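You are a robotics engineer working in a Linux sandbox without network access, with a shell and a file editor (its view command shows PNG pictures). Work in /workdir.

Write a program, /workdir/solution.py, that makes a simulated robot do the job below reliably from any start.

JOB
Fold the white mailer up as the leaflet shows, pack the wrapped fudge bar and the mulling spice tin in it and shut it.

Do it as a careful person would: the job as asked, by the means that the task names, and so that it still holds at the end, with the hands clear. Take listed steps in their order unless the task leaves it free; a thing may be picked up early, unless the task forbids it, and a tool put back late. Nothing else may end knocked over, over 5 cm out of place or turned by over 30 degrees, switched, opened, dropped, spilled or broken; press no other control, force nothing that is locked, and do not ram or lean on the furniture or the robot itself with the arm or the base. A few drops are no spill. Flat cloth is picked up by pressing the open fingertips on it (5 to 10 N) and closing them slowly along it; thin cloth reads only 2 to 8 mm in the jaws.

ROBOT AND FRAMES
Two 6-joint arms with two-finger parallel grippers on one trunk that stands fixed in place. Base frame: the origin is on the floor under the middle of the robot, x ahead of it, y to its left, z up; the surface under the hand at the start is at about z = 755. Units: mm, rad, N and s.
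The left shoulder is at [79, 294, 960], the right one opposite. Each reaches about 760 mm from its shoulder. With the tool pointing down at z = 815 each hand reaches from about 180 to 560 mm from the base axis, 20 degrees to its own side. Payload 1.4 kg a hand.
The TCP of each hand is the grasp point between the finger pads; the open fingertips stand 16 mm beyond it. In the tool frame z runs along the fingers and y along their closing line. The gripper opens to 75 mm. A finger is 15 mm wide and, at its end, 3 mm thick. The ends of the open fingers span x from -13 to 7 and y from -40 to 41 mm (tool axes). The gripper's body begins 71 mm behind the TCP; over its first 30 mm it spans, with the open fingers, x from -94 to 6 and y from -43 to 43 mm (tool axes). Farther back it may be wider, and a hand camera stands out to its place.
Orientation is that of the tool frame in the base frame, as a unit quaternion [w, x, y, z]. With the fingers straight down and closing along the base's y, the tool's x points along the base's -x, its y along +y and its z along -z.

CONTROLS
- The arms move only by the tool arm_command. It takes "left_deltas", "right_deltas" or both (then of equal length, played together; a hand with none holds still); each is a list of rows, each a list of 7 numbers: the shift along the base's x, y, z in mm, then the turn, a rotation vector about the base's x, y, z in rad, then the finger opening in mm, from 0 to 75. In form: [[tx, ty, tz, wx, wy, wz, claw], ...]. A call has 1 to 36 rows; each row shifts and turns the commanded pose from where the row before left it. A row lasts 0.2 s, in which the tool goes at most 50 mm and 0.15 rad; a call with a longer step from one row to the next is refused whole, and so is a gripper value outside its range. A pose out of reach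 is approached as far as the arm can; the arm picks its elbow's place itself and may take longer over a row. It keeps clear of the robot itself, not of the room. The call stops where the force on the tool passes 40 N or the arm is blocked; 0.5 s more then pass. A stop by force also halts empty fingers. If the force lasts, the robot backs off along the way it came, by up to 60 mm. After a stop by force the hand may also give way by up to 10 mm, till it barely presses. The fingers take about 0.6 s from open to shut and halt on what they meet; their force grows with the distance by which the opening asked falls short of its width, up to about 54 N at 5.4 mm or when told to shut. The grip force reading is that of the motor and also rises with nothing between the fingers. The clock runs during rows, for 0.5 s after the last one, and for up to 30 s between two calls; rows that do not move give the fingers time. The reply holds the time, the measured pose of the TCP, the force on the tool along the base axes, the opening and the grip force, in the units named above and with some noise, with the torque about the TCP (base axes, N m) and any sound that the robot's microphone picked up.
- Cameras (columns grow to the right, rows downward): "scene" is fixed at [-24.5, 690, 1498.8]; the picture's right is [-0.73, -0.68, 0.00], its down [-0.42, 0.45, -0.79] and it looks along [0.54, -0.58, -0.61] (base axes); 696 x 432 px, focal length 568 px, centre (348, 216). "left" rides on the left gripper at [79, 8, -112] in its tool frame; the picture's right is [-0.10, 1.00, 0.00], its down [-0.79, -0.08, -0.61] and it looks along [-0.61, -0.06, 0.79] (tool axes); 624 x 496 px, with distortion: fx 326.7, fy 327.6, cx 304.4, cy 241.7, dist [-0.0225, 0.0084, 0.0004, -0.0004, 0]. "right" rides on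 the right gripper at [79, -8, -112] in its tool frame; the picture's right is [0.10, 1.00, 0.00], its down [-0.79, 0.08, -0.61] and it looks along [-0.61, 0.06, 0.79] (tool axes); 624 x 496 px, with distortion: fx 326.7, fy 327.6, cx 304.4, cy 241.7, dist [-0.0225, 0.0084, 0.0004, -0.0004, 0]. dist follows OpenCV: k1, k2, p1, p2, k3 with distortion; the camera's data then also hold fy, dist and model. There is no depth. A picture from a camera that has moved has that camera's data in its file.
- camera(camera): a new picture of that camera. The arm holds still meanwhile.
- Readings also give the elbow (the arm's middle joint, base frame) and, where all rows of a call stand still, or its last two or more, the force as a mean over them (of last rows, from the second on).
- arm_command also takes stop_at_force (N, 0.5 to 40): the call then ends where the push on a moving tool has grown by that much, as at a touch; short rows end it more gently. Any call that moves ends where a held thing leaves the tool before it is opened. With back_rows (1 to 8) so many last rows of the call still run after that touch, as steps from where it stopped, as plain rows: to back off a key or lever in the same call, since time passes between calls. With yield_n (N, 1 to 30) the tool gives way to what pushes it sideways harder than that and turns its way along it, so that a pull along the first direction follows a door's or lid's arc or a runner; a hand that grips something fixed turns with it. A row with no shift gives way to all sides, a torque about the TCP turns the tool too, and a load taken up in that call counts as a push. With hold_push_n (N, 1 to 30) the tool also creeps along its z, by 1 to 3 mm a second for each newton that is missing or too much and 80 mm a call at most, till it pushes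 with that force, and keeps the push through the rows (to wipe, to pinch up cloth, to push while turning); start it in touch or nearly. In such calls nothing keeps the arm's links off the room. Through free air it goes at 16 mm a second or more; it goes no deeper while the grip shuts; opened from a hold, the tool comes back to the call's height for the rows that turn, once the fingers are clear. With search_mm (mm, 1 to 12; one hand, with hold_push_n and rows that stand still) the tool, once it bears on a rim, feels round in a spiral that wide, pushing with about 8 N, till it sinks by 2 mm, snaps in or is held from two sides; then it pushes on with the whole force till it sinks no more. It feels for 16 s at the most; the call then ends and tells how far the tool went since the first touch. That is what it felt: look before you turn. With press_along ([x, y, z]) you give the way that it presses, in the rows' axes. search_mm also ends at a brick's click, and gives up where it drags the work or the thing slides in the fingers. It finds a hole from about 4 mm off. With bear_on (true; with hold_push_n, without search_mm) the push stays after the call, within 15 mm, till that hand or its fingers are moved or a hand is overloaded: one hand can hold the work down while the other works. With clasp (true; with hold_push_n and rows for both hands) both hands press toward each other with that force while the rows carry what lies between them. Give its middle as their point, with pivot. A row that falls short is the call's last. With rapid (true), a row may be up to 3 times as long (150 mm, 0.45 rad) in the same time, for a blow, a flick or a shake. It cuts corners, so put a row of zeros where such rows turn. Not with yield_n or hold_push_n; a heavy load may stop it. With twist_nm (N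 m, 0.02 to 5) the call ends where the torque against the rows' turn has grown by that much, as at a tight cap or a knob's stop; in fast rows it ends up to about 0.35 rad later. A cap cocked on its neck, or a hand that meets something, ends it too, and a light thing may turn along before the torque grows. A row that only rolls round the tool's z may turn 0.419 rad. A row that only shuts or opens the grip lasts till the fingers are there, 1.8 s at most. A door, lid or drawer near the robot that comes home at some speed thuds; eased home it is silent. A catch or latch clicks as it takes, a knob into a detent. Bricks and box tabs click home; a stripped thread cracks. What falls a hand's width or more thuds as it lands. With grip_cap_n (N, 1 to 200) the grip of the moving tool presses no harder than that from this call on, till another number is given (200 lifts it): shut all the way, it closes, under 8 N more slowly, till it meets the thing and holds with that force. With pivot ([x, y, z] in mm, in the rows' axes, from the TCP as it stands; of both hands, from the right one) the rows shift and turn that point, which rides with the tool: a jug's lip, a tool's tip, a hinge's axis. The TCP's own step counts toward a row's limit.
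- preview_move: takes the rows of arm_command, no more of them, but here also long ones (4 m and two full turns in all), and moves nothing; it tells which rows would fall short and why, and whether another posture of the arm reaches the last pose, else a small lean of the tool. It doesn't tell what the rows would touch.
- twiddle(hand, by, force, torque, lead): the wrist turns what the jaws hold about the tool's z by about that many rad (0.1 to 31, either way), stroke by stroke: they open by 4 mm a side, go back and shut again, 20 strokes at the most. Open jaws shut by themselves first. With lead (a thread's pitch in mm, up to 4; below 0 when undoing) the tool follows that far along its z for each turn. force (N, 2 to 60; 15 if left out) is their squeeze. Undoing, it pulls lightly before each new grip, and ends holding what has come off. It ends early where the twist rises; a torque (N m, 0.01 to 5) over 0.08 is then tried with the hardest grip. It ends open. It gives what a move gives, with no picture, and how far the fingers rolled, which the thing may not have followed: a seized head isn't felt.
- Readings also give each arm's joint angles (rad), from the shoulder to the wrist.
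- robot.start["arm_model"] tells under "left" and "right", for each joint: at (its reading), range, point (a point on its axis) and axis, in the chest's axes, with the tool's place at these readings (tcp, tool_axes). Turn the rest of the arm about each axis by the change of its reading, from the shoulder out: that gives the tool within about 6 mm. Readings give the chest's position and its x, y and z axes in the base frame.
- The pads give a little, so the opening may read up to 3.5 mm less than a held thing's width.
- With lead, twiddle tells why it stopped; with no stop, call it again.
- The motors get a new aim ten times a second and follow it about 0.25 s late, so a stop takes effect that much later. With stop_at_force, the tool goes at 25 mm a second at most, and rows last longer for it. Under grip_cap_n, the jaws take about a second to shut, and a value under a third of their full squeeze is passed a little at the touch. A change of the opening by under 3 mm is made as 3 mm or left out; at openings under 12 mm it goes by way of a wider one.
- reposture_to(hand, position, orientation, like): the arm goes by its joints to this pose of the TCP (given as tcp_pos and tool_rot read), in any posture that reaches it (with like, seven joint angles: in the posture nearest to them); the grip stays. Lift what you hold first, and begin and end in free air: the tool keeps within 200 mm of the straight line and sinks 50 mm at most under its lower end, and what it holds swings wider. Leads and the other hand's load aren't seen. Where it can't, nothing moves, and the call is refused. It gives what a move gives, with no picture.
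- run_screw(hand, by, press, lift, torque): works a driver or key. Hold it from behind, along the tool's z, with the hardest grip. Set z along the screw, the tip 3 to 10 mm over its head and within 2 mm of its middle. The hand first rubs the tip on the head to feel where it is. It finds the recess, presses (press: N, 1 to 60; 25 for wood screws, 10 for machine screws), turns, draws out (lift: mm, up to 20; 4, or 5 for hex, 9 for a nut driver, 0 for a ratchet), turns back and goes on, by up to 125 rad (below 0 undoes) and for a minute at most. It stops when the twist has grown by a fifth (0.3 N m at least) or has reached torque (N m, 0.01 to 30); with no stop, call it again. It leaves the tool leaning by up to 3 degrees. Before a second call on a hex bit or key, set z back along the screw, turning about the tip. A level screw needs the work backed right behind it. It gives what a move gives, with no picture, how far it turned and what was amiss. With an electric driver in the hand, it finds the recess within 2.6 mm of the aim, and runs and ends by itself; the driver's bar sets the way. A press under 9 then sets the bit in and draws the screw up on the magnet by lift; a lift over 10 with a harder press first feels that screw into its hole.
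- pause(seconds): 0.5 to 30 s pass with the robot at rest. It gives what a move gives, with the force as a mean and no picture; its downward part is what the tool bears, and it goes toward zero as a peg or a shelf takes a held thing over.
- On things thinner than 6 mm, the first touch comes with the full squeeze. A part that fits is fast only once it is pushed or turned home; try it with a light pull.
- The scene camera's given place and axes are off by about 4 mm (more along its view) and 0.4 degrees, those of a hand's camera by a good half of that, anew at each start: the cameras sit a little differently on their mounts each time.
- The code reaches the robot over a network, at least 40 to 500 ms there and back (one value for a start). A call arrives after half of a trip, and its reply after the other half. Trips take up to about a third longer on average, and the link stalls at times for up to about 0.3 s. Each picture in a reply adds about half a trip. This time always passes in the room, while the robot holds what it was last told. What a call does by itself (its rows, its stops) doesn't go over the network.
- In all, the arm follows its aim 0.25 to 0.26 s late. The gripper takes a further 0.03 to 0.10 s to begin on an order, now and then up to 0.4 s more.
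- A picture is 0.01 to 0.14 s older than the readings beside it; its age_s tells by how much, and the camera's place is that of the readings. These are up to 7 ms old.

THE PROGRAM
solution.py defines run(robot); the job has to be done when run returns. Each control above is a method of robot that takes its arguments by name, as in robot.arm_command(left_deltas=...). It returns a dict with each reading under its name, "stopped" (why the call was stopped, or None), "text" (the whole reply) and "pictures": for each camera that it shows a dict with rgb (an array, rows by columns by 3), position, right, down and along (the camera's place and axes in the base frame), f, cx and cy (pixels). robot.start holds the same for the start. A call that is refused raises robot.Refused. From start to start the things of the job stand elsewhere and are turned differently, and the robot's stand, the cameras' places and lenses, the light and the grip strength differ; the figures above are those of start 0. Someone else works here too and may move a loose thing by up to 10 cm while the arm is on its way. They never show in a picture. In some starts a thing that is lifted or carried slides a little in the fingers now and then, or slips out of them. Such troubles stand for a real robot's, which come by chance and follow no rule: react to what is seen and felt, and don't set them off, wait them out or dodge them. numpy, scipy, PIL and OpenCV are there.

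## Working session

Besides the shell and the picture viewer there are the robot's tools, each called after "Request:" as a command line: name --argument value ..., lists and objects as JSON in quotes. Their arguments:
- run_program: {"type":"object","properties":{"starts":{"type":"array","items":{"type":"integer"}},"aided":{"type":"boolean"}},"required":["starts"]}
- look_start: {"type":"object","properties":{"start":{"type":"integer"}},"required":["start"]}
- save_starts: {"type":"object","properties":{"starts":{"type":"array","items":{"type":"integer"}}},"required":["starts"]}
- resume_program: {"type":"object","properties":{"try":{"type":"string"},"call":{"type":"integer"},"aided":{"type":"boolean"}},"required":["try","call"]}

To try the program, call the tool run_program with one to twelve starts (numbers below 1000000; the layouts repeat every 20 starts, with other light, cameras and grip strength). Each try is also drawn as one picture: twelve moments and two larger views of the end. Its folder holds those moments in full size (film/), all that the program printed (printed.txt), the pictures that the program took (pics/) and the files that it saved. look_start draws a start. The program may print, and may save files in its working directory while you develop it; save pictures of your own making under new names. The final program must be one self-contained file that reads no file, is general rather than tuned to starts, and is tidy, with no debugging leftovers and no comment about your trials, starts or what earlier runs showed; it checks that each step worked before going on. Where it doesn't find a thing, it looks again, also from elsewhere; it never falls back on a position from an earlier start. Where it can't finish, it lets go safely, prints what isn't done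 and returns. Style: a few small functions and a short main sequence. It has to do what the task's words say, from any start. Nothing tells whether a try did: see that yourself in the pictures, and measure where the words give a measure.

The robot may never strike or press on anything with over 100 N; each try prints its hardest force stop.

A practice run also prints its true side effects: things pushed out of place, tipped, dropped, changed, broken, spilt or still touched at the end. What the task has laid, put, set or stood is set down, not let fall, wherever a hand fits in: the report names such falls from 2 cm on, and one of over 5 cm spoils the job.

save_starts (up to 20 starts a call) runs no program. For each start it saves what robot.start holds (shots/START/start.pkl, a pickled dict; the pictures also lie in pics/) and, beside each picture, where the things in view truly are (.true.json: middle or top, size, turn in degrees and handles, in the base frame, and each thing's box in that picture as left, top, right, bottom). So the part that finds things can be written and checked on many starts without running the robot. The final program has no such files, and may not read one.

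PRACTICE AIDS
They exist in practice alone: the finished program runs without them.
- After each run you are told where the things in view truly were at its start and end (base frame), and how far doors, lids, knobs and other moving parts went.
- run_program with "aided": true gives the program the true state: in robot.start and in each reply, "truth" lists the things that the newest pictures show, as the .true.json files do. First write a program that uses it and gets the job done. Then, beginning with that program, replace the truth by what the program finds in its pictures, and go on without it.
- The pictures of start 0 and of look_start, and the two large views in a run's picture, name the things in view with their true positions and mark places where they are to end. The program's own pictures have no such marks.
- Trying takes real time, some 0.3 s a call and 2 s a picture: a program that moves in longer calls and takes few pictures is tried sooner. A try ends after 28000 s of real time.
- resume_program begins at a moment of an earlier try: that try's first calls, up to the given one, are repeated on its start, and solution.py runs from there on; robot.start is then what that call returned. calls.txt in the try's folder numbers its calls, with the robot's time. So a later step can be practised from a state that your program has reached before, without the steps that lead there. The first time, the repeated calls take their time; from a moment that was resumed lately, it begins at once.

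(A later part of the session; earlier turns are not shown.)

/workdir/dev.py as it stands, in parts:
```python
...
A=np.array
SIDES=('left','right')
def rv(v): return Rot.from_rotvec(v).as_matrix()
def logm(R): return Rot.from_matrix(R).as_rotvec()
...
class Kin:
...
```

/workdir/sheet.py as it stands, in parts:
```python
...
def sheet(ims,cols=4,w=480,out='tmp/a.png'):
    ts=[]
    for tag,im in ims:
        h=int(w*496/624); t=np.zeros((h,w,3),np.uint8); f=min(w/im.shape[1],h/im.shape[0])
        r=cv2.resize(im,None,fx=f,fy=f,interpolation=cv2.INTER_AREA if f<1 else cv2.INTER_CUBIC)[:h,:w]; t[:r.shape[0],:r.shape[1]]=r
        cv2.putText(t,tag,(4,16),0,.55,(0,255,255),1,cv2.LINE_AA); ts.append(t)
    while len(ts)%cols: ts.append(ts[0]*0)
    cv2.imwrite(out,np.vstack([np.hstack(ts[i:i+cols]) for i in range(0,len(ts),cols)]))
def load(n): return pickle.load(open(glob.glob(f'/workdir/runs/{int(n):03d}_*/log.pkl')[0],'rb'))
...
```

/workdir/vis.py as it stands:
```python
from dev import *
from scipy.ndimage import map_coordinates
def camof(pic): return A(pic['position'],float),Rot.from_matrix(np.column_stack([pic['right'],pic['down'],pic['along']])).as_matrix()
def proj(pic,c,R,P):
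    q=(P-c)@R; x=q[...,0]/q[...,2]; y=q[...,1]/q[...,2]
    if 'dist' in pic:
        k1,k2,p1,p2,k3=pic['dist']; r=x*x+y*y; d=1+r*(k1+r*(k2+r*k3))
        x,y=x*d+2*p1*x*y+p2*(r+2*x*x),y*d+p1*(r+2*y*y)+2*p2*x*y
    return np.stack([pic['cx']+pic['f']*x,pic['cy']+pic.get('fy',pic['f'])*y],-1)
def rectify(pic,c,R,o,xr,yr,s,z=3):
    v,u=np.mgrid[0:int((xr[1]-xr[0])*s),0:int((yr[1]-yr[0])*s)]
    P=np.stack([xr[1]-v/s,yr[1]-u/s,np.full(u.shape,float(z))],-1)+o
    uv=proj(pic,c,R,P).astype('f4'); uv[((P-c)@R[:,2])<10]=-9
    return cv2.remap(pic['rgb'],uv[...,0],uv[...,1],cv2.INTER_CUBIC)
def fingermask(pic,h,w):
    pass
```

```bash
cd /workdir; cat > tmp/t.py <<'E'
import sys; sys.path.insert(0,'/workdir')
from vis import *; from sheet import *
log=load(3); np.set_printoptions(precision=2,suppress=True,linewidth=200)
ims=[]
for i in (1,2,12,24):
    im=log[i]['pic']['rgb'][150:330,130:490,::-1].astype('f4')/255
    ims.append(cv2.resize((im**.5*255).astype('u1'),None,fx=2.5,fy=2.5,interpolation=cv2.INTER_CUBIC))
cv2.imwrite('tmp/a.png',np.vstack([np.hstack(ims[:2]),np.hstack(ims[2:])]))
for i in range(0,20,3):
    d=pickle.load(open(f'shots/{i}/start.pkl','rb'))
    for h in SIDES:
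        pic=d['pictures'][h]; c,R=camof(pic); k=Kin(d['arm_model'][h]); 
        print(i,h,k.R.T@(c-k.tcp),np.degrees(logm(k.R.T@R)),pic['f'],pic['cx'],pic['cy'],pic['rgb'].shape,pic['dist'])
    print(d['pictures']['scene']['f'],d['pictures']['scene']['rgb'].shape,d['pictures']['scene'].get('dist'))
E
python3 tmp/t.py
```

```text
0 left [  79.49    7.69 -112.08] [-28.32 -31.32  91.8 ] 326.7 304.4 241.7 (496, 624, 3) [-0.02  0.01  0.   -0.    0.  ]
0 right [  80.5    -7.15 -111.41] [-30.45 -27.67  81.14] 326.7 304.4 241.7 (496, 624, 3) [-0.02  0.01  0.   -0.    0.  ]
568.1 (432, 696, 3) None
3 left [  79.86    7.92 -112.2 ] [-28.5  -31.32  91.74] 326.7 304.4 241.7 (496, 624, 3) [-0.02  0.01  0.   -0.    0.  ]
3 right [  79.06   -6.06 -111.32] [-30.64 -27.68  81.07] 326.7 304.4 241.7 (496, 624, 3) [-0.02  0.01  0.   -0.    0.  ]
593.5 (432, 696, 3) None
6 left [  79.93    7.82 -112.17] [-28.37 -31.32  91.81] 326.7 304.4 241.7 (496, 624, 3) [-0.02  0.01  0.   -0.    0.  ]
6 right [  78.82   -6.87 -111.5 ] [-30.51 -27.66  81.15] 326.7 304.4 241.7 (496, 624, 3) [-0.02  0.01  0.   -0.    0.  ]
550.9 (432, 696, 3) None
9 left [  79.33    7.85 -112.26] [-28.37 -31.38  91.71] 326.7 304.4 241.7 (496, 624, 3) [-0.02  0.01  0.   -0.    0.  ]
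9 right [  78.81   -8.61 -111.41] [-30.49 -27.72  81.05] 326.7 304.4 241.7 (496, 624, 3) [-0.02  0.01  0.   -0.    0.  ]
421.2 (432, 696, 3) None
12 left [  79.17    7.98 -112.18] [-28.54 -31.31  91.8 ] 326.7 304.4 241.7 (496, 624, 3) [-0.02  0.01  0.   -0.    0.  ]
12 right [  79.29   -8.45 -111.52] [-30.64 -27.67  81.13] 326.7 304.4 241.7 (496, 624, 3) [-0.02  0.01  0.   -0.    0.  ]
568.9 (432, 696, 3) None
15 left [  79.52    7.49 -111.98] [-28.55 -31.39  91.75] 326.7 304.4 241.7 (496, 624, 3) [-0.02  0.01  0.   -0.    0.  ]
15 right [  80.63   -7.51 -111.45] [-30.66 -27.73  81.08] 326.7 304.4 241.7 (496, 624, 3) [-0.02  0.01  0.   -0.    0.  ]
593.5 (432, 696, 3) None
18 left [  79.69    8.03 -112.42] [-28.51 -31.42  91.78] 326.7 304.4 241.7 (496, 624, 3) [-0.02  0.01  0.   -0.    0.  ]
18 right [  78.45   -7.02 -111.48] [-30.65 -27.79  81.13] 326.7 304.4 241.7 (496, 624, 3) [-0.02  0.01  0.   -0.    0.  ]
470.5 (432, 696, 3) None
```

View /workdir/tmp/a.png

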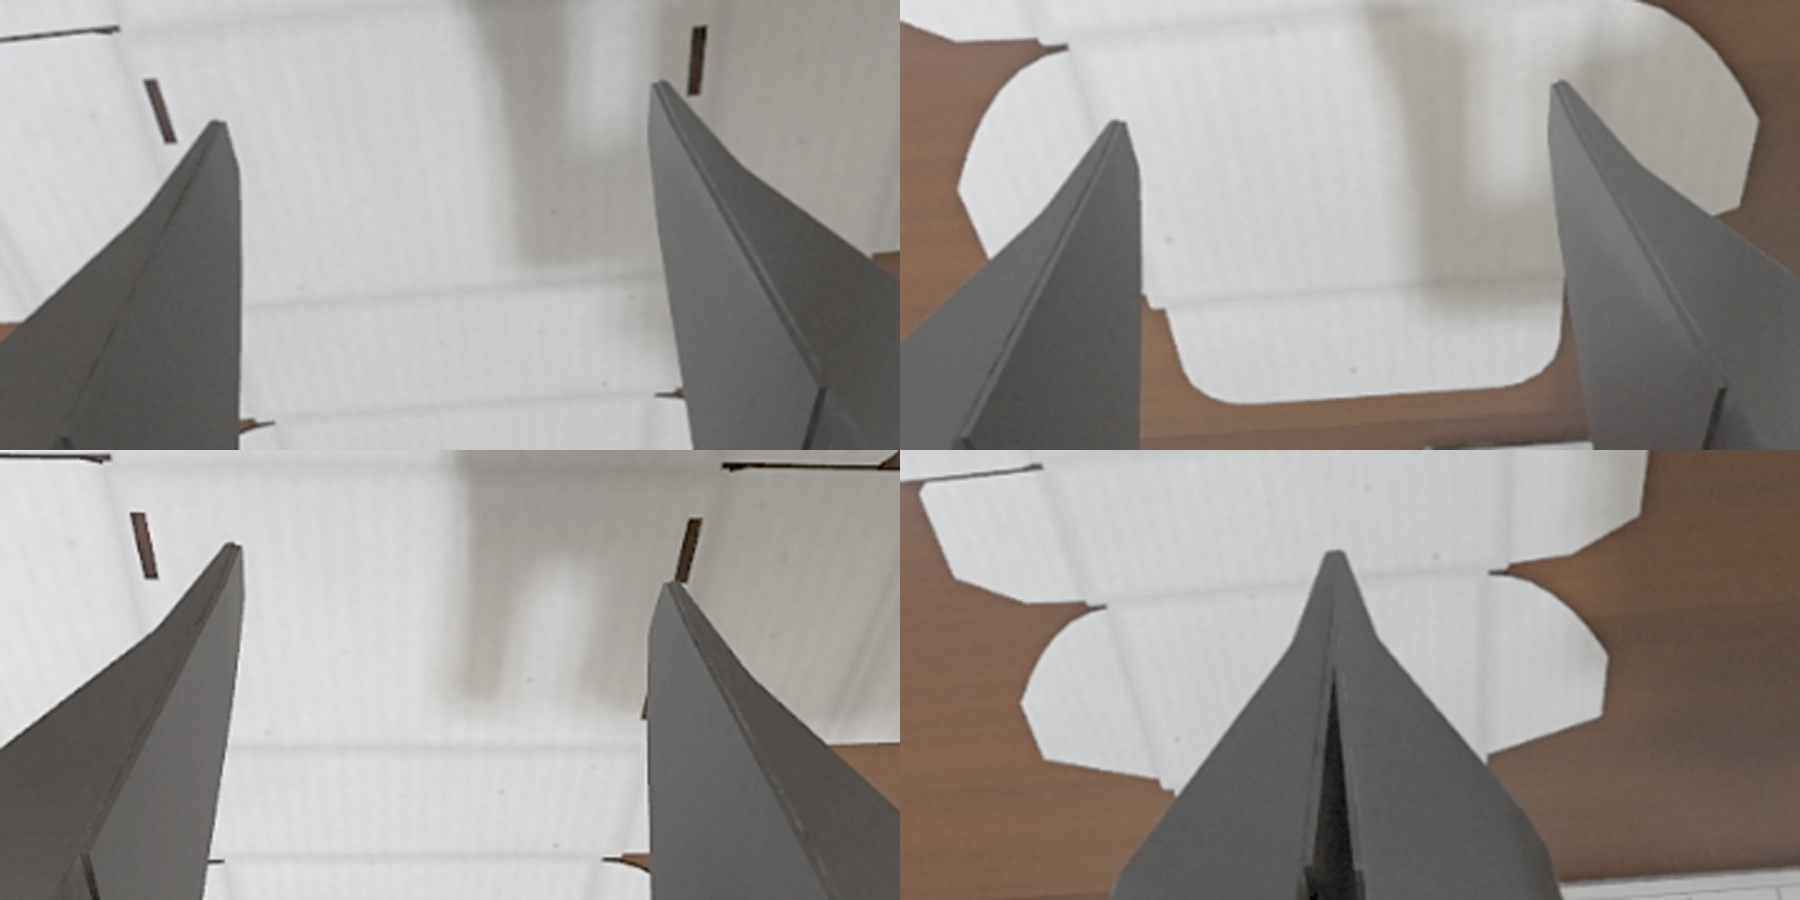

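```bash
cd /workdir; cat > tmp/t.py <<'E'
import sys; sys.path.insert(0,'/workdir')
from vis import *; from sheet import *
log=load(3); np.set_printoptions(precision=2,suppress=True,linewidth=200)
MOUNT={'left':(A([79.5,7.9,-112.2]),rv(np.radians([-28.45,-31.35,91.77]))),'right':(A([79.3,-7.6,-111.5]),rv(np.radians([-30.58,-27.7,81.11])))}
def back(pic,c,R,uv,axis,val):
    K=A([[pic['f'],0,pic['cx']],[0,pic['fy'],pic['cy']],[0,0,1]])
    n=cv2.undistortPoints(A(uv,float).reshape(-1,1,2),K,A(pic['dist'],float)).reshape(-1,2)
    d=np.c_[n,np.ones(len(n))]@R.T; return c+d*((val-c[axis])/d[:,axis])[:,None]
# model: outer edge pts (x,thick,z) tip,knee,far ; inner: tip, back corner, far
def edges(m,w):
    E=[]
    for s in (1,-1):
        pts=A([(x,s*(w/2+t),z) for x,t,z in m])
        for a,b in zip(pts[:-1],pts[1:]):
            n=max(2,int(np.linalg.norm(b-a)/1.5))
            for f in (np.arange(n)+.7)/(n+.4): E.append((a+f*(b-a),s*(b-a)))
    return A([e[0] for e in E]),A([e[1] for e in E])
def measure(pic,c,R,P,T,rng):
    g=cv2.GaussianBlur(pic['rgb'].max(-1).astype('f4'),(0,0),.6)
    uv=proj(pic,c,R,P); t=proj(pic,c,R,P+T*.01)-uv; n=np.stack([-t[:,1],t[:,0]],1); n/=np.linalg.norm(n,axis=1)[:,None]
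    s=np.arange(-rng,rng+.1,.5); S=uv[:,None]+n[:,None]*s[None,:,None]
    I=map_coordinates(g,[S[...,1],S[...,0]],order=1,mode='nearest'); G=I[:,2:]-I[:,:-2]
    k=np.clip(np.argmax(G*(1-.3*np.abs(s[1:-1])/rng),1),1,G.shape[1]-2); i=np.arange(len(P)); a,b,d=G[i,k-1],G[i,k],G[i,k+1]
    off=s[1:-1][k]+.5*np.clip(.5*(a-d)/np.minimum(a-2*b+d,-1e-6),-1,1)
    return uv+n*off[:,None],n,b>6
pic=log[2]['pic']; c,R=MOUNT['left']
o=back(pic,c,R,[(396.4,182.4),(426.4,215.2),(489,259)],0,11); print(o)
i=back(pic,c,R,[(390.4,182.4),(389.2,200.8),(405,325)],1,37.5); print(i)
m=np.r_[o[::-1],i]-[0,37.5,0]
def fitcam(pic,h,m,w=75,x=np.zeros(3)):
    c,R=MOUNT[h]; P,T=edges(m,w)
    for rng in (14,8,4,2.5):
        tg,n,ok=measure(pic,c+x,R,P,T,rng)
        f=lambda x:np.sum((proj(pic,c+x,R,P)-tg)*n,1)[ok]
        x=least_squares(lambda x:np.r_[f(x),x*.05],x,loss='cauchy',f_scale=rng/5).x
    return x,ok.sum(),np.median(np.abs(f(x)))
print(fitcam(pic,'left',m),fitcam(log[12]['pic'],'right',m),fitcam(log[13]['pic'],'right',m))
X=[]
for i in range(20):
    d=pickle.load(open(f'shots/{i}/start.pkl','rb'))
    r=[fitcam(d['pictures'][h],h,m) for h in SIDES]; print(i,*['%s %d %.2f'%a for a in r]); X.append([r[0][0],r[1][0]])
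print(np.median(X,0),np.std(X,0))
E
python3 tmp/t.py
```

```text
[[ 11.    40.6   12.93]
 [ 11.    45.56 -13.22]
 [ 11.    56.67 -38.66]]
[[ 12.48  37.5   10.67]
 [  3.64  37.5   10.57]
 [-29.35  37.5  -29.96]]
(array([ 2.87, -0.69, -5.81]), np.int64(134), np.float64(0.7257399788993133)) (array([ 4.49, -2.85, -5.45]), np.int64(149), np.float64(0.632887330605129)) (array([ 4.79, -2.88, -5.48]), np.int64(134), np.float64(0.649702967426776))
0 [ 5.36 -0.75 -3.46] 105 0.51 [ 11.13   0.23 -10.53] 149 0.57
1 [ 2.67 -0.74 -5.17] 127 0.67 [ 4.6  -2.91 -5.47] 147 0.55
2 [ 4.73  2.36 -6.39] 104 0.69 [ 7.44  0.88 -5.4 ] 152 0.52
3 [ 6.02 -1.9  -3.13] 115 0.53 [ 8.16 -1.25 -3.73] 149 0.52
4 [ 2.76 -1.59 -2.99] 113 0.53 [  8.18   1.23 -10.13] 144 0.61
5 [ 7.25  0.15 -6.31] 109 0.69 [ 6.7   1.32 -8.14] 149 0.58
6 [ 6.19 -0.87 -8.25] 114 0.48 [ 6.89  1.15 -3.23] 138 0.55
7 [ 6.18 -0.82 -3.62] 113 0.53 [ 6.36 -2.65 -6.1 ] 150 0.46
8 [ 7.8  -1.67 -2.34] 86 0.61 [ 8.99 -0.08 -7.63] 145 0.49
9 [ 7.19 -0.52 -5.39] 104 0.55 [ 3.95 -1.09 -4.34] 131 0.56
10 [ 9.07  0.37 -3.88] 132 0.55 [ 7.24 -0.07 -8.09] 142 0.46
11 [ 5.87  1.09 -5.74] 115 0.57 [ 7.09 -0.54 -6.1 ] 146 0.52
12 [ 6.85 -0.72 -6.92] 142 0.63 [ 6.85 -0.39 -7.61] 147 0.52
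13 [ 6.95 -0.68 -4.69] 137 0.60 [ 6.66 -0.53 -4.76] 152 0.57
14 [ 3.86 -0.04 -4.62] 134 0.69 [ 6.1   0.11 -7.96] 149 0.59
15 [ 5.98 -0.42 -3.63] 108 0.53 [ 6.81  0.   -8.62] 148 0.56
16 [ 7.88  1.95 -6.73] 140 0.59 [ 7.21 -0.47 -8.28] 148 0.59
17 [ 5.45 -2.78 -4.16] 125 0.57 [ 4.4   1.63 -6.13] 145 0.58
18 [ 8.9  -2.66 -7.  ] 119 0.62 [ 3.94  1.55 -4.25] 146 0.54
19 [ 7.04  2.06 -1.53] 127 0.70 [ 9.79 -2.85 -7.57] 148 0.56
[[ 6.19 -0.7  -4.65]
 [ 6.87 -0.08 -6.85]] [[1.7  1.4  1.73]
 [1.79 1.35 2.01]]
```

```bash
cd /workdir; python3 - <<'E'
s=open('tmp/t.py').read()
s=s[:s.index("print(fitcam(pic,'left',m)")]
s+='''
m=m-[6.5,0,-5.5]*np.ones((6,1))*[1,0,1]*-0
m=A([(6,19,-33),(5,7,-8),(4.5,1.5,17),(4.5,0,17),(-3,0,16),(-36,0,-25)],float)
obs=[(log[i]['pic'],'left',75,0) for i in (1,2,8,9)]+[(log[24]['pic'],'left',0,0),(log[27]['pic'],'left',40,0)]+[(log[i]['pic'],'right',75,1) for i in (12,13,19,20)]
for i in range(20):
    d=pickle.load(open(f'shots/{i}/start.pkl','rb'))
    if i!=1: obs+=[(d['pictures'][h],h,75,2+2*i+j) for j,h in enumerate(SIDES)]
X=np.zeros((42,3)); cnt=[12,16,1,4,20]
def edges(m,w):
    E=[];T=[]
    for s in (1,-1):
        pts=m*[1,s,1]+[0,s*w/2,0]
        for k,(a,b) in enumerate(zip(pts[:-1],pts[1:])):
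            if w==0 and k>2: continue
            f=(np.arange(cnt[k])+.7)/(cnt[k]+.4); E+=list(a+f[:,None]*(b-a)); T+=[s*(b-a)]*cnt[k]
    return A(E),A(T)
for pic,h,w,g in obs:
    if w==75: X[g]=fitcam(pic,h,m)[0]
m0=m.copy()
for rng in (4,3,2.5,2.5):
    ms=[measure(pic,MOUNT[h][0]+X[g],MOUNT[h][1],*edges(m,w),rng) for pic,h,w,g in obs]
    def f(v):
        mm=v[:18].reshape(6,3); XX=v[18:].reshape(-1,3)
        return np.concatenate([np.sum((proj(pic,MOUNT[h][0]+XX[g],MOUNT[h][1],edges(mm,w)[0])-tg)*n,1)[ok]*(3 if g<2 else 1) for (pic,h,w,g),(tg,n,ok) in zip(obs,ms)]+[XX.ravel()/4,(mm-m0).ravel()/10,mm[3:,1]*10,XX.mean(0)*30])
    r=least_squares(f,np.r_[m.ravel(),X.ravel()],loss='soft_l1',f_scale=.7,max_nfev=12); m=r.x[:18].reshape(6,3); X=r.x[18:].reshape(-1,3); print(r.cost,np.median(np.abs(r.fun)))
print(m,X[:2],X[2::2].mean(0),X[3::2].mean(0),X.std(0))
'''
open('tmp/t2.py','w').write(s)
E
time python3 tmp/t2.py
```

```text
[[ 11.    40.6   12.93]
 [ 11.    45.56 -13.22]
 [ 11.    56.67 -38.66]]
[[ 12.48  37.5   10.67]
 [  3.64  37.5   10.57]
 [-29.35  37.5  -29.96]]
1052.9848838987425 0.29950738357985396
606.8960449972482 0.21964697616005235
491.84675159534544 0.20951609721507664
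479.57320041120533 0.1943057330185729
[[  8.32  15.25 -35.84]
 [  8.08   6.34 -13.86]
 [  8.02   2.55   7.96]
 [  8.73  -0.15  15.27]
 [ -4.92  -0.91  12.27]
 [-26.3    0.09 -12.05]] [[-3.96 -0.9   0.9 ]
 [-2.   -2.65  0.47]] [-0.11 -0.19  0.81] [ 0.41  0.35 -0.87] [1.7  1.85 1.97]
real	0m49.626s
user	0m57.123s
sys	0m0.331s
```

```bash
cd /workdir; cat > core.py <<'E'
import cv2
import numpy as np
from scipy.ndimage import map_coordinates
from scipy.optimize import least_squares
from scipy.spatial.transform import Rotation

SIDES = {'left': 1, 'right': -1}
TABLE = 755.0
CARD = 3.0


# ---------------------------------------------------------------- geometry

def vec(*a):
    return np.array(a, float)


def unit(v):
    return v / np.linalg.norm(v, axis=-1, keepdims=True)


def turn(v):
    return cv2.Rodrigues(np.asarray(v, float))[0]


def turn_of(R):
    return Rotation.from_matrix(R).as_rotvec()


def rx(deg):
    return turn([np.radians(deg), 0, 0])


def ry(deg):
    return turn([0, np.radians(deg), 0])


def rz(deg):
    return turn([0, 0, np.radians(deg)])


def rigid(R=np.eye(3), p=(0, 0, 0)):
    T = np.eye(4)
    T[:3, :3], T[:3, 3] = R, p
    return T


def apply(T, P):
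    return np.asarray(P, float) @ T[:3, :3].T + T[:3, 3]


def inv(T):
    return rigid(T[:3, :3].T, -T[:3, :3].T @ T[:3, 3])


def blend(A, B, f):
    R = turn(f * turn_of(B[:3, :3] @ A[:3, :3].T)) @ A[:3, :3]
    return rigid(R, A[:3, 3] + f * (B[:3, 3] - A[:3, 3]))


DOWN = np.diag([-1.0, 1.0, -1.0])


# ---------------------------------------------------------------- the robot

JOINTS = [0, 1, 3, 4, 5, 6]
MOUNT = {'left': rigid(turn(np.radians([-28.45, -31.35, 91.77])), (79.5, 7.9, -112.2)),
         'right': rigid(turn(np.radians([-30.58, -27.70, 81.11])), (79.3, -7.6, -111.5))}
TIP = vec(6, 0, 15)
FINGER_EDGE = vec((8.3, 15.2, -35.8), (8.1, 6.3, -13.9), (8.0, 1.4, 15.0), (8.5, 0, 15.3), (-4.9, 0, 12.3),
                  (-26.3, 0, -12))
FINGER_PARTS = [vec((8.5, 0, 15.3), (8, 1.4, 15), (-5, 0, 12.3), (8, 6.3, -14), (8, 0, -14), (-28, 0, -14),
                    (-28, 5, -14)),
                vec((8, 6.3, -14), (8, 0, -14), (-28, 0, -14), (8, 26, -64), (8, 0, -64), (-75, 0, -64),
                    (-75, 26, -64))]
HAND_BODY = vec(*[(x, y, z) for x in (-94, 10) for y in (-48, 48) for z in (-60, -125)])


class Arm:
    """One arm: its kinematics, the errors of its readings and the pose it was last told."""

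    def __init__(self, side, start):
        model = start['arm_model'][side]
        chest = vec(*start['chest position'])
        self.side, self.sign = side, SIDES[side]
        self.home = np.array(model['at'])[JOINTS]
        self.limits = np.array(model['range'])[JOINTS]
        self.points = np.array(model['point'])[JOINTS] + chest
        self.axes = unit(np.array(model['axis'])[JOINTS])
        self.rest = rigid(Rotation.from_matrix(np.array(model['tool_axes']).T).as_matrix(), model['tcp'] + chest)
        self.offsets = np.zeros(6)
        self.mount = MOUNT[side].copy()
        self.shift = np.zeros(3)
        self.read(start)
        self.told, self.grip, self.trim = self.reading, self.width, np.zeros(3)
        self.aim = self.pose()

    def read(self, reply):
        w, *xyz = reply[self.side + '_tool_rot']
        self.reading = rigid(Rotation.from_quat([*xyz, w]).as_matrix(), reply[self.side + '_tcp_pos'])
        self.q = np.array(reply[self.side + '_joint angles'])[JOINTS]
        self.width = reply[self.side + '_width']
        self.force = np.array(reply.get(self.side + '_mean force', reply[self.side + '_wrist_force']))

    def chain(self, q):
        T, points, axes = np.eye(4), [], []
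        for point, axis, angle in zip(self.points, self.axes, q - self.home):
            points.append(apply(T, point))
            axes.append(T[:3, :3] @ axis)
            R = turn(axis * angle)
            T = T @ rigid(R, point - R @ point)
        return T @ self.rest, np.array(points), np.array(axes)

    def solve(self, goal, q):
        """Joint angles for a tool pose, and by how much they miss it."""
        weight = vec(1, 1, 1, 200, 200, 200)
        for _ in range(40):
            T, points, axes = self.chain(q)
            miss = weight * np.r_[goal[:3, 3] - T[:3, 3], turn_of(goal[:3, :3] @ T[:3, :3].T)]
            if np.abs(miss).max() < 0.03:
                break
            J = weight[:, None] * np.vstack([np.cross(axes, T[:3, 3] - points).T, axes.T])
            step = np.linalg.solve(J.T @ J + 30 * np.eye(6), J.T @ miss)
            q = np.clip(q + step * min(1, 0.3 / np.abs(step).max()), *self.limits.T)
        return q, np.linalg.norm(miss)

    def true(self, reading, q):
        """Where the tool really is at a read pose."""
        return rigid(p=self.shift) @ self.chain(q + self.offsets)[0] @ inv(self.chain(q)[0]) @ reading

    def pose(self):
        """The true pose of the fingertips."""
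        return self.true(self.reading, self.q) @ rigid(p=TIP)

    def reading_for(self, pose, q):
        """The read pose that puts the fingertips at a true pose, its joint angles and its miss."""
        goal = rigid(p=-self.shift) @ pose @ rigid(p=-TIP)
        q = self.solve_free(goal, q + self.offsets) - self.offsets
        safe = np.clip(q, self.limits[:, 0] + 0.02, self.limits[:, 1] - 0.02)
        return self.chain(safe)[0], safe, np.abs(q - safe).max()

    def solve_free(self, goal, q):
        limits, self.limits = self.limits, self.limits + [-0.3, 0.3]
        q, miss = self.solve(goal, q)
        self.limits = limits
        if miss > 1:
            raise Stuck(f'the {self.side} hand cannot reach {goal[:3, 3].round()}')
        return q


class Stuck(Exception):
    pass


# ---------------------------------------------------------------- pictures

class View:
    """One picture with its lens and the pose of its camera."""

    def __init__(self, picture):
        self.rgb = picture['rgb']
        axes = np.column_stack([picture['right'], picture['down'], picture['along']])
        self.given = rigid(Rotation.from_matrix(axes).as_matrix(), picture['position'])
        self.pose = self.given
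        self.focal = vec(picture['f'], picture.get('fy', picture['f']))
        self.centre = vec(picture['cx'], picture['cy'])
        self.dist = np.array(picture.get('dist', np.zeros(5)), float)
        self.white = cv2.GaussianBlur(self.rgb.min(-1).astype('f4'), (0, 0), 0.7)
        self.hidden = np.zeros(self.white.shape, 'u1')

    def project(self, P, pose=None):
        Q = apply(inv(self.pose if pose is None else pose), P)
        xy = Q[..., :2] / np.maximum(Q[..., 2:], 5)
        r = np.minimum((xy ** 2).sum(-1, keepdims=True), 2)
        return self.centre + self.focal * xy * (1 + r * (self.dist[0] + r * self.dist[1]))

    def hide(self, P, margin=5):
        if apply(inv(self.pose), P)[:, 2].max() > 5:
            hull = cv2.convexHull(np.clip(self.project(P), -5000, 5000).astype('i4'))
            cv2.fillConvexPoly(self.hidden, hull, 1)
            cv2.polylines(self.hidden, [hull], True, 1, 2 * margin)

    def find_edges(self, P, outward, along, reach, pose=None, image=None):
        """For points on model edges: the nearest bright-to-dark step, its normal and its strength."""
        uv = self.project(P, pose)
        t = unit(self.project(P + 0.1 * along, pose) - uv + 1e-9)
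        n = np.stack([t[:, 1], -t[:, 0]], 1)
        n *= np.sign(np.sum(n * (self.project(P + 0.1 * outward, pose) - uv), 1))[:, None]
        s = np.arange(-reach - 1, reach + 1.1, 0.5)
        at = (uv[:, None] + n[:, None] * s[:, None]).T[::-1].transpose(0, 2, 1)
        line = map_coordinates(self.white if image is None else image, at, order=1, mode='nearest')
        free = map_coordinates(self.hidden, at, order=0, cval=1) == 0
        drop, s = (line[:, :-2] - line[:, 2:]) * free[:, 1:-1], s[1:-1]
        k = np.clip(np.argmax(drop * (1 - 0.5 * np.abs(s) / (reach + 1)), 1), 1, len(s) - 2)
        a, b, c = (drop[np.arange(len(P)), k + d] for d in (-1, 0, 1))
        found = s[k] + 0.5 * np.clip(0.5 * (a - c) / np.minimum(a - 2 * b + c, -1e-6), -1, 1)
        return uv + n * found[:, None], n, b * free[:, len(s) // 2 + 1]


def along_lines(points, spacing):
    """Points at even spacing on a polyline, with its direction there."""
    P, T = [], []
    for a, b in zip(points[:-1], points[1:]):
        n = max(1, int(np.linalg.norm(b - a) / spacing))
        P += [a + f * (b - a) for f in (np.arange(n) + 0.5) / n]
        T += [unit(b - a)] * n
    return np.array(P), np.array(T)


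def hand_parts(tool, width):
    fingers = [part * (1, s, 1) + (0, s * width / 2, 0) for s in (1, -1) for part in FINGER_PARTS]
    return [apply(tool, part) for part in fingers + [HAND_BODY]]


def fit_mount(view, arm):
    """The shift of a hand's camera on its mount, from the outline of the open fingers."""
    lines = [along_lines(FINGER_EDGE * (1, s, 1) + (0, s * arm.width / 2, 0), 1.5) for s in (1, -1)]
    P = np.vstack([p for p, _ in lines])
    T = np.vstack([lines[0][1], -lines[1][1]])
    base = MOUNT[arm.side]
    outward = np.cross(T, P - base[:3, 3])
    dark = -cv2.GaussianBlur(view.rgb.max(-1).astype('f4'), (0, 0), 0.6)
    x = np.zeros(3)
    for reach in (14, 8, 4, 2.5):
        uv, n, strength = view.find_edges(P, -unit(outward), T, reach, rigid(p=x) @ base, dark)
        good = strength > 6

        def misses(x):
            return np.r_[np.sum((view.project(P, rigid(p=x) @ base) - uv) * n, 1)[good], x * 0.05]
        x = least_squares(misses, x, loss='cauchy', f_scale=reach / 5).x
    return x, good.mean(), np.median(np.abs(misses(x)))
E
cat > tmp/t.py <<'E'
import sys; sys.path.insert(0,'/workdir')
from core import *; from sheet import *
log=load(3); np.set_printoptions(precision=2,suppress=True,linewidth=200)
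d=pickle.load(open('shots/1/start.pkl','rb'))
for i in (0,1,2,3,8,11,12,13,14,19):
    h=log[i]['cam']; a=Arm(h,d); print(h,fit_mount(View(log[i]['pic']),a))
ims=[]
for i,w in ((1,75),(24,0),(27,40),(12,75)):
    v=View(log[i]['pic']); tool=v.pose@inv(MOUNT[log[i]['cam']])
    for p in hand_parts(tool,w): v.hide(p)
    im=v.rgb[...,::-1].copy(); im[...,2]|=v.hidden*128; ims.append(('',im))
sheet(ims,4,400)
E
python3 tmp/t.py
```

```text
left (array([-3.43, -0.85, -1.08]), np.float64(0.8538461538461538), np.float64(0.3215417357857995))
left (array([-3.41, -0.81, -0.98]), np.float64(0.9538461538461539), np.float64(0.2854575042769115))
left (array([-3.35, -0.79, -1.26]), np.float64(0.9230769230769231), np.float64(0.337577789200769))
left (array([-3.39, -0.8 , -1.13]), np.float64(0.9), np.float64(0.2715508280302632))
left (array([-3.43, -0.82, -1.01]), np.float64(0.9153846153846154), np.float64(0.28526999162707656))
right (array([-1.33, -2.76, -1.65]), np.float64(0.9538461538461539), np.float64(0.3163968503148875))
right (array([-1.43, -2.76, -1.53]), np.float64(0.9384615384615385), np.float64(0.32262674996514756))
right (array([-1.29, -2.7 , -1.63]), np.float64(0.8153846153846154), np.float64(0.39324592285903215))
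right (array([ 2.82, -1.28, -9.12]), np.float64(0.5), np.float64(0.3802012245454852))
right (array([-1.42, -2.76, -1.52]), np.float64(0.9538461538461539), np.float64(0.2686416044335849))
```

View /workdir/tmp/a.png

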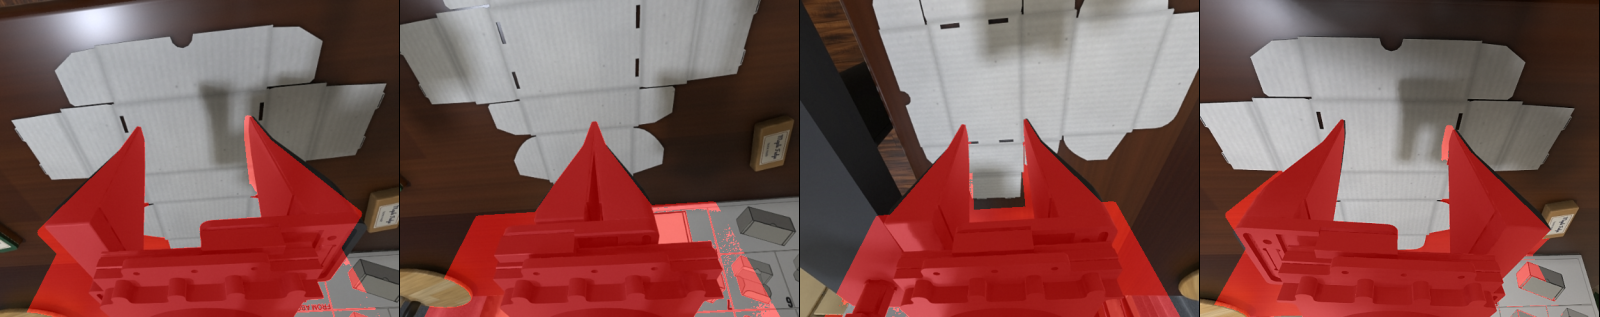

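```bash
cd /workdir; cat >> core.py <<'E'


# ---------------------------------------------------------------- the mailer

def mirrored(half):
    return half + [(x, -y) for x, y in half[::-1]]


def mailer_panels():
    """name: (parent, point on the crease, axis of the fold, outline of the free edges), flat on the table."""
    ear = [(57.3, 87), (57.3, 133), (60.5, 137), (98, 137), (113, 112), (114, 87)]
    wing = [(118, 79), (121, 92), (127, 101), (137, 111), (150, 122), (162, 131), (196, 131), (215, 79)]
    front = [(-54, 86.5), (-116, 86.5), (-116, 10.5), (-108.5, 7.5), (-105.5, 0.1)]
    flap = [(220, 74), (257, 74), (265, 72.5), (271, 68), (275.5, 62), (277, 54)]
    panels = {'base': (None, (0, 0), (1, 0, 0), mirrored([(-54, 88), (54, 88)])),
              'front': ('base', (-54, 0), (0, 1, 0), mirrored(front)),
              'back': ('base', (54, 0), (0, -1, 0), mirrored([(54, 86.5), (115, 86.5)])),
              'lid': ('back', (115, 0), (0, -1, 0), mirrored([(115, 78), (220, 78)])),
              'flap': ('lid', (220, 0), (0, -1, 0), mirrored(flap))}
    for side, s in SIDES.items():
        for name, parent, crease, outline in (
                ('front ear', 'front', 85.3, [(-x, y) for x, y in ear]),
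                ('back ear', 'back', 85.3, ear),
                ('wing', 'lid', 77.3, wing),
                ('outer', 'base', 88.3, [(56, 88), (56, 150), (-56, 150), (-56, 88)]),
                ('top', side + ' outer', 149.4, [(52, 150), (52, 156), (-52, 156), (-52, 150)]),
                ('inner', side + ' top', 155.6, [(52, 156), (49.5, 218), (-49.5, 218), (-52, 156)])):
            panels[f'{side} {name}'] = (parent, (0, s * crease), (s, 0, 0), [(x, s * y) for x, y in outline])
    return panels


PANELS = mailer_panels()
SLOTS = [[(x, y), (x, y + 4.5), (x + 22.3, y + 4.5), (x + 22.3, y)] for x in (17.8, -40.1) for y in (80.5, -85)]


def cut_edges():
    """Points on the cut edges of the flat blank: their panel, place, direction and outward normal."""
    owner, P, T, N = [], [], [], []
    outlines = [(name, panel[3], 1) for name, panel in PANELS.items() if name not in ('base', 'back', 'lid')]
    for name, outline, sense in outlines + [('base', slot + slot[:1], -1) for slot in SLOTS]:
        points = np.c_[outline, np.zeros(len(outline))]
        p, t = along_lines(points, 3)
        n = np.cross(t, (0, 0, 1)) * sense * np.sign(cv2.contourArea(np.float32(outline), True))
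        free = np.ones(len(p), bool)
        for other, panel in PANELS.items():
            if other != name and (panel[0] == name or other == PANELS[name][0]) and sense > 0:
                free &= ~inside(panel[3], p + 2 * n)
        owner += [name] * free.sum()
        P, T, N = P + list(p[free]), T + list(t[free]), N + list(n[free])
    return np.array(owner), np.array(P), np.array(T), np.array(N)


def inside(outline, P):
    a = np.array(outline, float)
    b = np.roll(a, -1, 0)
    x, y = P[..., :1], P[..., 1:2]
    crossing = ((a[:, 1] > y) != (b[:, 1] > y)) & (
        x < a[:, 0] + (y - a[:, 1]) * (b[:, 0] - a[:, 0]) / (b[:, 1] - a[:, 1] + 1e-12))
    return crossing.sum(-1) % 2 == 1


EDGE_OWNER, EDGE_POINTS, EDGE_ALONG, EDGE_OUT = cut_edges()
EDGE_PANEL = np.array([list(PANELS).index(name) for name in EDGE_OWNER])


def panel_poses(angles):
    """Each panel's map from the flat blank to the mailer's frame; angles in degrees."""
    poses = {None: np.eye(4)}
    for name, (parent, crease, axis, _) in PANELS.items():
        R, pivot = turn(np.radians(angles.get(name, 0)) * vec(*axis)), vec(*crease, CARD / 2)
        poses[name] = poses[parent] @ rigid(R, pivot - R @ pivot)
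    del poses[None]
    return poses


def seen_edges(eye, angles):
    """Indices and flat places of the edge points that an eye sees, on the faces turned to it."""
    poses = panel_poses(angles)
    stack = np.array(list(poses.values()))[EDGE_PANEL]
    height = np.array([apply(inv(T), eye)[2] for T in poses.values()])[EDGE_PANEL]
    flat = EDGE_POINTS + np.outer(height > CARD / 2, (0, 0, CARD))
    P = np.einsum('nij,nj->ni', stack[:, :3, :3], flat) + stack[:, :3, 3]
    seen = np.abs(height) > 0.08 * np.linalg.norm(P - eye, axis=1)
    for name, T in poses.items():
        a, b = apply(inv(T), eye) - (0, 0, CARD / 2), apply(inv(T), P) - (0, 0, CARD / 2)
        f = a[2] / (a[2] - b[:, 2] + 1e-9)
        seen &= ~((f > 0) & (f < 0.99) & (EDGE_OWNER != name) & inside(PANELS[name][3], a + f[:, None] * (b - a)))
    return np.flatnonzero(seen), flat[seen]


def edge_points(index, flat, angles, directions=False):
    stack = np.array(list(panel_poses(angles).values()))[EDGE_PANEL[index]]
    P, N, T = (np.einsum('nij,nj->ni', stack[:, :3, :3], v) for v in (flat, EDGE_OUT[index], EDGE_ALONG[index]))
    return (P + stack[:, :3, 3], N, T) if directions else P + stack[:, :3, 3]


def fit_mailer(view, camera, angles, sigma, free={}, reaches=(16, 10, 6, 3, 2)):
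    """Fit the camera's pose in the mailer's frame, and the free creases, to the edges in a picture.

    sigma holds how far the camera may shift (mm) and turn (degrees) along and about the mailer's axes."""
    names = list(free)
    spread = np.r_[sigma, [free[name] for name in names]]
    pivot = apply(camera, (0, 0, 140))

    def state(x):
        R = turn(np.radians(x[3:6]))
        return rigid(R, pivot + x[:3] - R @ pivot) @ camera, {**angles, **{
            name: angles.get(name, 0) + d for name, d in zip(names, x[6:])}}

    x = np.zeros(len(spread))
    for reach in reaches:
        pose, now = state(x)
        index, flat = seen_edges(pose[:3, 3], now)
        P, N, T = edge_points(index, flat, now, True)
        uv, n, strength = view.find_edges(P, N, T, reach, pose)
        good = (strength > 10) & (apply(inv(pose), P)[:, 2] > 25)

        def misses(x):
            pose, now = state(x)
            return np.sum((view.project(edge_points(index[good], flat[good], now), pose) - uv[good]) * n[good], 1)
        for _ in range(3):
            r = misses(x)
            J = np.column_stack([(misses(x + d) - r) / 0.01 for d in 0.01 * np.eye(len(x))])
            weight = 0.3 / (1 + (r / max(0.6, reach / 5)) ** 2)
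            H = J.T @ (weight[:, None] * J) + np.diag(spread ** -2.0)
            x = x - np.linalg.solve(H, J.T @ (weight * r) + x / spread ** 2)
    close = np.abs(misses(x)) < 1.2
    return *state(x), close.sum(), np.sqrt(np.diag(np.linalg.inv(H)))


# ---------------------------------------------------------------- moving and looking

class Bench:
    """Both arms and the mailer. Poses given to it are those of the fingertips, in the mailer's frame."""

    def __init__(self, robot):
        self.robot = robot
        self.arms = {side: Arm(side, robot.start) for side in SIDES}
        self.mailer = rigid()
        self.angles = {}

    def tip(self, side):
        return inv(self.mailer) @ self.arms[side].pose()

    def aim(self, side):
        return inv(self.mailer) @ self.arms[side].aim

    def move(self, left=(), right=(), step=35, grip={}, **options):
        """Take the hands through their waypoints together; the reason is returned if they were stopped."""
        paths = {side: [self.mailer @ T for T in path] for side, path in (('left', left), ('right', right))
                 if len(path) or side in grip}
        rows = {side: [] for side in paths}
        joints = {side: self.arms[side].q for side in paths}
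        told = {side: self.arms[side].told for side in paths}
        aims = {side: self.arms[side].aim for side in paths}
        for k in range(max(1, *map(len, paths.values()))):
            goals = {side: path[k] if k < len(path) else aims[side] for side, path in paths.items()}
            n = max(row_count(aims[side], goals[side], step) for side in paths)
            for side in paths:
                arm = self.arms[side]
                for f in np.arange(1, n + 1) / n:
                    goal = rigid(p=arm.trim) @ blend(aims[side], goals[side], f)
                    new, joints[side], _ = arm.reading_for(goal, joints[side])
                    shift, spin = new[:3, 3] - told[side][:3, 3], turn_of(new[:3, :3] @ told[side][:3, :3].T)
                    rows[side].append([*shift.tolist(), *spin.tolist(), float(grip.get(side, arm.grip))])
                    told[side] = new
            aims = goals
        for side in paths:
            arm = self.arms[side]
            arm.aim, arm.told, arm.grip = aims[side], told[side], grip.get(side, arm.grip)
        return self.send(rows, **options)

    def send(self, rows, **options):
        count = max(map(len, rows.values()))
        for first in range(0, count, 36):
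            reply = self.robot.arm_command(**{side + '_deltas': part[first:first + 36]
                                              for side, part in rows.items()}, **options)
            for arm in self.arms.values():
                arm.read(reply)
            if reply['stopped']:
                for side in rows:
                    arm = self.arms[side]
                    arm.told, arm.aim, arm.trim = arm.reading, arm.pose(), np.zeros(3)
                return reply['stopped']

    def settle(self, *sides, within=0.8, axes=(1, 1, 1)):
        """Make up for the joints' friction until the tips are where they were sent."""
        for _ in range(4):
            misses = {side: (self.arms[side].aim[:3, 3] - self.arms[side].pose()[:3, 3]) * axes for side in sides}
            off = [side for side in sides if np.linalg.norm(misses[side]) > within]
            if not off:
                break
            for side in off:
                self.arms[side].trim = np.clip(self.arms[side].trim + misses[side], -12, 12)
            self.move(**{side: [self.aim(side)] for side in off})

    def look(self, side):
        view = View(self.robot.camera(camera=side)['pictures'][side])
        if side in SIDES:
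            arm = self.arms[side]
            view.reading = view.given @ inv(MOUNT[side])
            view.q = arm.solve_free(view.reading, arm.q)
            view.pose = arm.true(view.reading, view.q) @ arm.mount
            for part in hand_parts(view.pose @ inv(arm.mount), arm.width):
                view.hide(part)
        for other, arm in self.arms.items():
            if other != side:
                for part in hand_parts(arm.pose() @ rigid(p=-TIP), arm.width):
                    view.hide(part, 8)
        return view


def row_count(A, B, step):
    spin = np.linalg.norm(turn_of(B[:3, :3] @ A[:3, :3].T))
    return int(max(1, np.ceil(np.linalg.norm(B[:3, 3] - A[:3, 3]) / step - 1e-6), np.ceil(spin / 0.12)))


def hand(p, yaw=0, pitch=0, roll=0):
    """A fingertip pose. Unturned, the fingers point down and the camera looks ahead; pitch lifts the fingers
    that way, roll swings them to the left of it, and yaw turns all that about the vertical."""
    return rigid(rz(yaw) @ rx(roll) @ ry(-pitch) @ DOWN, p)


def calibrate(bench, sightings):
    """Fit the joints' offsets and the mailer's place to camera poses seen against the flat blank."""
    arms, start = bench.arms, bench.mailer

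    def misses(x):
        bench.mailer = rigid(p=(*x[12:14], 0)) @ start @ rigid(rz(x[14]))
        arms['left'].offsets, arms['right'].offsets = np.radians(x[:12]).reshape(2, 6)
        out = [x[:12] / 3, x[12:15] / 30]
        for side, view, camera in sightings:
            arm = arms[side]
            model = arm.true(view.reading, view.q) @ rigid(p=TIP)
            seen = bench.mailer @ camera @ inv(arm.mount) @ rigid(p=TIP)
            out += [seen[:3, 3] - model[:3, 3], np.degrees(turn_of(seen[:3, :3] @ model[:3, :3].T)) / 0.35]
        return np.concatenate(out)
    result = least_squares(misses, np.zeros(15), loss='soft_l1', f_scale=1.5, diff_step=None)
    return misses(result.x)[15:].reshape(-1, 6)
E
cat > dev.py <<'E'
"""Development helpers (not part of the final program)."""
import pickle, os, glob, copy, traceback
import numpy as np
np.set_printoptions(precision=1,suppress=True,linewidth=200)
SHORT={'front wall':'front','back wall':'back','tuck flap':'flap','lid':'lid'}
for s in('left','right'):
    SHORT.update({f'{s} front ear':f'{s} front ear',f'{s} back ear':f'{s} back ear',f'{s} lid wing':f'{s} wing',f'{s} outer wall':f'{s} outer',f'{s} wall top':f'{s} top',f'{s} inner wall':f'{s} inner'})
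def things(t): return t['things'] if isinstance(t,dict) else (t or [])
def angles_of(t): return {SHORT[x['name'][13:]]:x['now'] for x in things(t) if x['name'][13:] in SHORT}
def ab(n): return ''.join(w[0] for w in n.split()).upper() if ' ' in n else n
def brief(t):
    m=[x for x in things(t) if x['name']=='white mailer']
    return (f"M{m[0]['centre']} y{m[0]['yaw']} t{m[0]['tilt']} " if m else '')+' '.join(f'{ab(k)}={v:.0f}' for k,v in sorted(angles_of(t).items()) if abs(v)>.5)
class Spy:
    """Wraps the robot: counts calls, keeps pictures and truth."""
    def __init__(s,robot,n=0): s._r=robot; s.start=robot.start; s.Refused=robot.Refused; s.n=n; s.log=[]; s.last=robot.start; s.tag=''; s.truth=robot.start.get('truth'); s.bench=None
    def __getattr__(s,name):
        def f(**kw):
            r=getattr(s._r,name)(**kw); s.n+=1
            if r.get('truth'): s.truth=r['truth']
            if name=='camera':
                b=s.bench
                s.log.append(dict(tag=f'{s.n} {s.tag}',cam=kw['camera'],pic=r['pictures'][kw['camera']],truth=r.get('truth'),state=None if b is None else state(b)))
            else:
                s.last=r
                if r.get('stopped'): print('  STOP',s.n,r['stopped'])
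                for l in r['text'].split('\n'):
                    if any(w in l.lower() for w in('sound','click','short','thud','reach')): print('  TEXT',s.n,l)
            return r
        return f
def state(b): return copy.deepcopy({k:(v if k!='arms' else {h:a.__dict__ for h,a in v.items()}) for k,v in b.__dict__.items() if k!='robot'})
def restore(C,st,robot=None):
    b=C.Bench.__new__(C.Bench); b.__dict__.update(copy.deepcopy(st)); b.robot=robot; arms={}
    for h,d in b.arms.items():
        a=C.Arm.__new__(C.Arm); a.__dict__.update(d); arms[h]=a
    b.arms=arms; return b
def mark(b,name):
    pickle.dump((b.robot.n,state(b)),open(f'ck_{name}.pkl','wb')); print('MARK',name,'call',b.robot.n,'t',b.robot.last['time_s'])
def resume(C,robot,run,name):
    n,st=pickle.load(open(glob.glob(f'/workdir/runs/{run:03d}_*/ck_{name}.pkl')[0],'rb'))
    spy=Spy(robot,n); b=restore(C,st,spy); spy.bench=b; return b
def fresh(C,robot):
    spy=Spy(robot); b=C.Bench(spy); spy.bench=b; return b
def finish(b): pickle.dump(b.robot.log,open('log.pkl','wb'))
def snap(b,cam,tag):
    b.robot.tag=tag; v=b.look(cam); b.robot.tag=''; return v
def say(b,tag,*sides):
    print(b.robot.n,tag,*[f"{h[0]} tip{b.tip(h)[:3,3]} aim{b.aim(h)[:3,3]} F{b.arms[h].force} w{b.arms[h].width:.0f}" for h in sides],'|',brief(b.robot.truth))
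def guarded(f,b):
    try: f(b)
    except Exception: traceback.print_exc()
    finish(b)
E
cat > exp_common.py <<'E'
import sys; sys.path.insert(0,'/workdir')
import core as C
from core import *
from dev import *
def calib(b):
    t=[x for x in things(b.robot.start['truth']) if x['name']=='white mailer'][0]
    b.mailer=rigid(p=(*t['centre'][:2],TABLE)); S=[]
    home={h:b.aim(h) for h in SIDES}
    for h,s in SIDES.items():
        a=b.arms[h]
        for k,T in enumerate([hand((-50,s*20,95),-s*10),hand((0,s*110,70),-s*80,15),hand((40,s*60,50),-s*20,10,-s*25),hand((-20,s*130,60),-s*40,30)]):
            b.move(**{h:[T]}); b.move(**{h:[T]})
            v=snap(b,h,'cal')
            if k==0:
                v.hidden,hid=v.hidden*0,v.hidden
                x,*q=fit_mount(v,a); print('mount',x,q); a.mount=rigid(p=x)@MOUNT[h]; v.hidden=hid
            cam,_,n,sd=fit_mailer(v,inv(b.mailer)@v.pose,{},[15,15,15,4,4,4],reaches=(40,30,20,12,6,3,2)); S.append((h,v,cam)); print(h,k,n,sd)
        b.move(**{h:[hand((-20,s*250,130),-s*30)]})
    print(calibrate(b,S)); print(b.mailer[:3,3],np.degrees(turn_of(b.mailer[:3,:3])),[np.degrees(a.offsets) for a in b.arms.values()])
    for a in b.arms.values(): a.aim=a.true(a.told,a.q)@rigid(p=TIP)
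def seen_tip(b,h,tag='',free={}):
    v=snap(b,h,tag); cam,ang,n,sd=fit_mailer(v,inv(b.mailer)@v.pose,b.angles,[4,4,3,1,1,1],free)
    return cam@inv(b.arms[h].mount)@rigid(p=TIP),n,sd
E
cat > solution.py <<'E'
import sys; sys.path.insert(0,'/workdir')
from exp_common import *
def main(b):
    calib(b); mark(b,'cal')
    b.move(grip={'left':0})
    for yaw,pitch,roll,w in [(-60,0,0,0),(-60,-20,0,0),(-60,15,0,0),(-60,30,0,0),(-60,42,0,0),(0,0,-25,0),(0,0,-45,0),(0,0,-58,0),(0,25,-45,0),(0,0,-25,75),(0,0,-50,75),(0,0,-65,75)]:
        off=vec(0,0,0)
        T=hand((0,50,20),yaw,pitch,roll); T=T@rigid(p=(0,-w/2,0))
        b.move(left=[rigid(p=(0,0,20))@T,T],grip={'left':w}); b.arms['left'].trim*=0
        b.move(left=[rigid(p=(0,0,-26))@T],step=6); b.move(left=[b.aim('left')]*3)
        S,n,sd=seen_tip(b,'left',f'{yaw} {pitch} {roll} {w}')
        S=S@rigid(p=(0,w/2,0)); Rd=b.tip('left')@rigid(p=(0,w/2,0))
        print((yaw,pitch,roll,w),'seen',S[:3,3],'read',Rd[:3,3],'down',(-S[2,:3]*100).round(),'F',b.arms['left'].force,n,sd)
        b.move(left=[rigid(p=(0,0,20))@T])
    print(b.robot.last['truth'])
def run(robot): guarded(main,fresh(C,robot))
E
cat > tmp/t.py <<'E'
import sys; sys.path.insert(0,'/workdir')
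from core import *; from sheet import *; import time
log=load(3); np.set_printoptions(precision=2,suppress=True,linewidth=200)
poses=pickle.load(open('tmp/poses3.pkl','rb'))
M=rigid(p=(325,80,755))
for i in (1,3,12,14):
    v=View(log[i]['pic']); tool=v.pose@inv(MOUNT[log[i]['cam']])
    for p in hand_parts(tool,75): v.hide(p)
    t=time.time(); cam,a,n,sd=fit_mailer(v,inv(M)@v.pose,{},[15,15,15,4,4,4],reaches=(40,30,20,12,6,3,2)); print((M@cam)[:3,3]-poses[i][0],n,sd,time.time()-t)
E
python3 tmp/t.py
```

```text
[ 0.19 -0.28  0.18] 353 [0.42 0.41 0.26 0.09 0.22 0.06] 0.10309457778930664
[0.12 0.05 0.29] 470 [0.4  0.43 0.39 0.13 0.1  0.06] 0.10670876502990723
[ 0.55 -0.23  0.38] 354 [0.37 0.4  0.28 0.09 0.2  0.06] 0.10381627082824707
[-0.04 -0.24 -0.1 ] 414 [0.45 0.49 0.52 0.15 0.13 0.07] 0.09968090057373047
```

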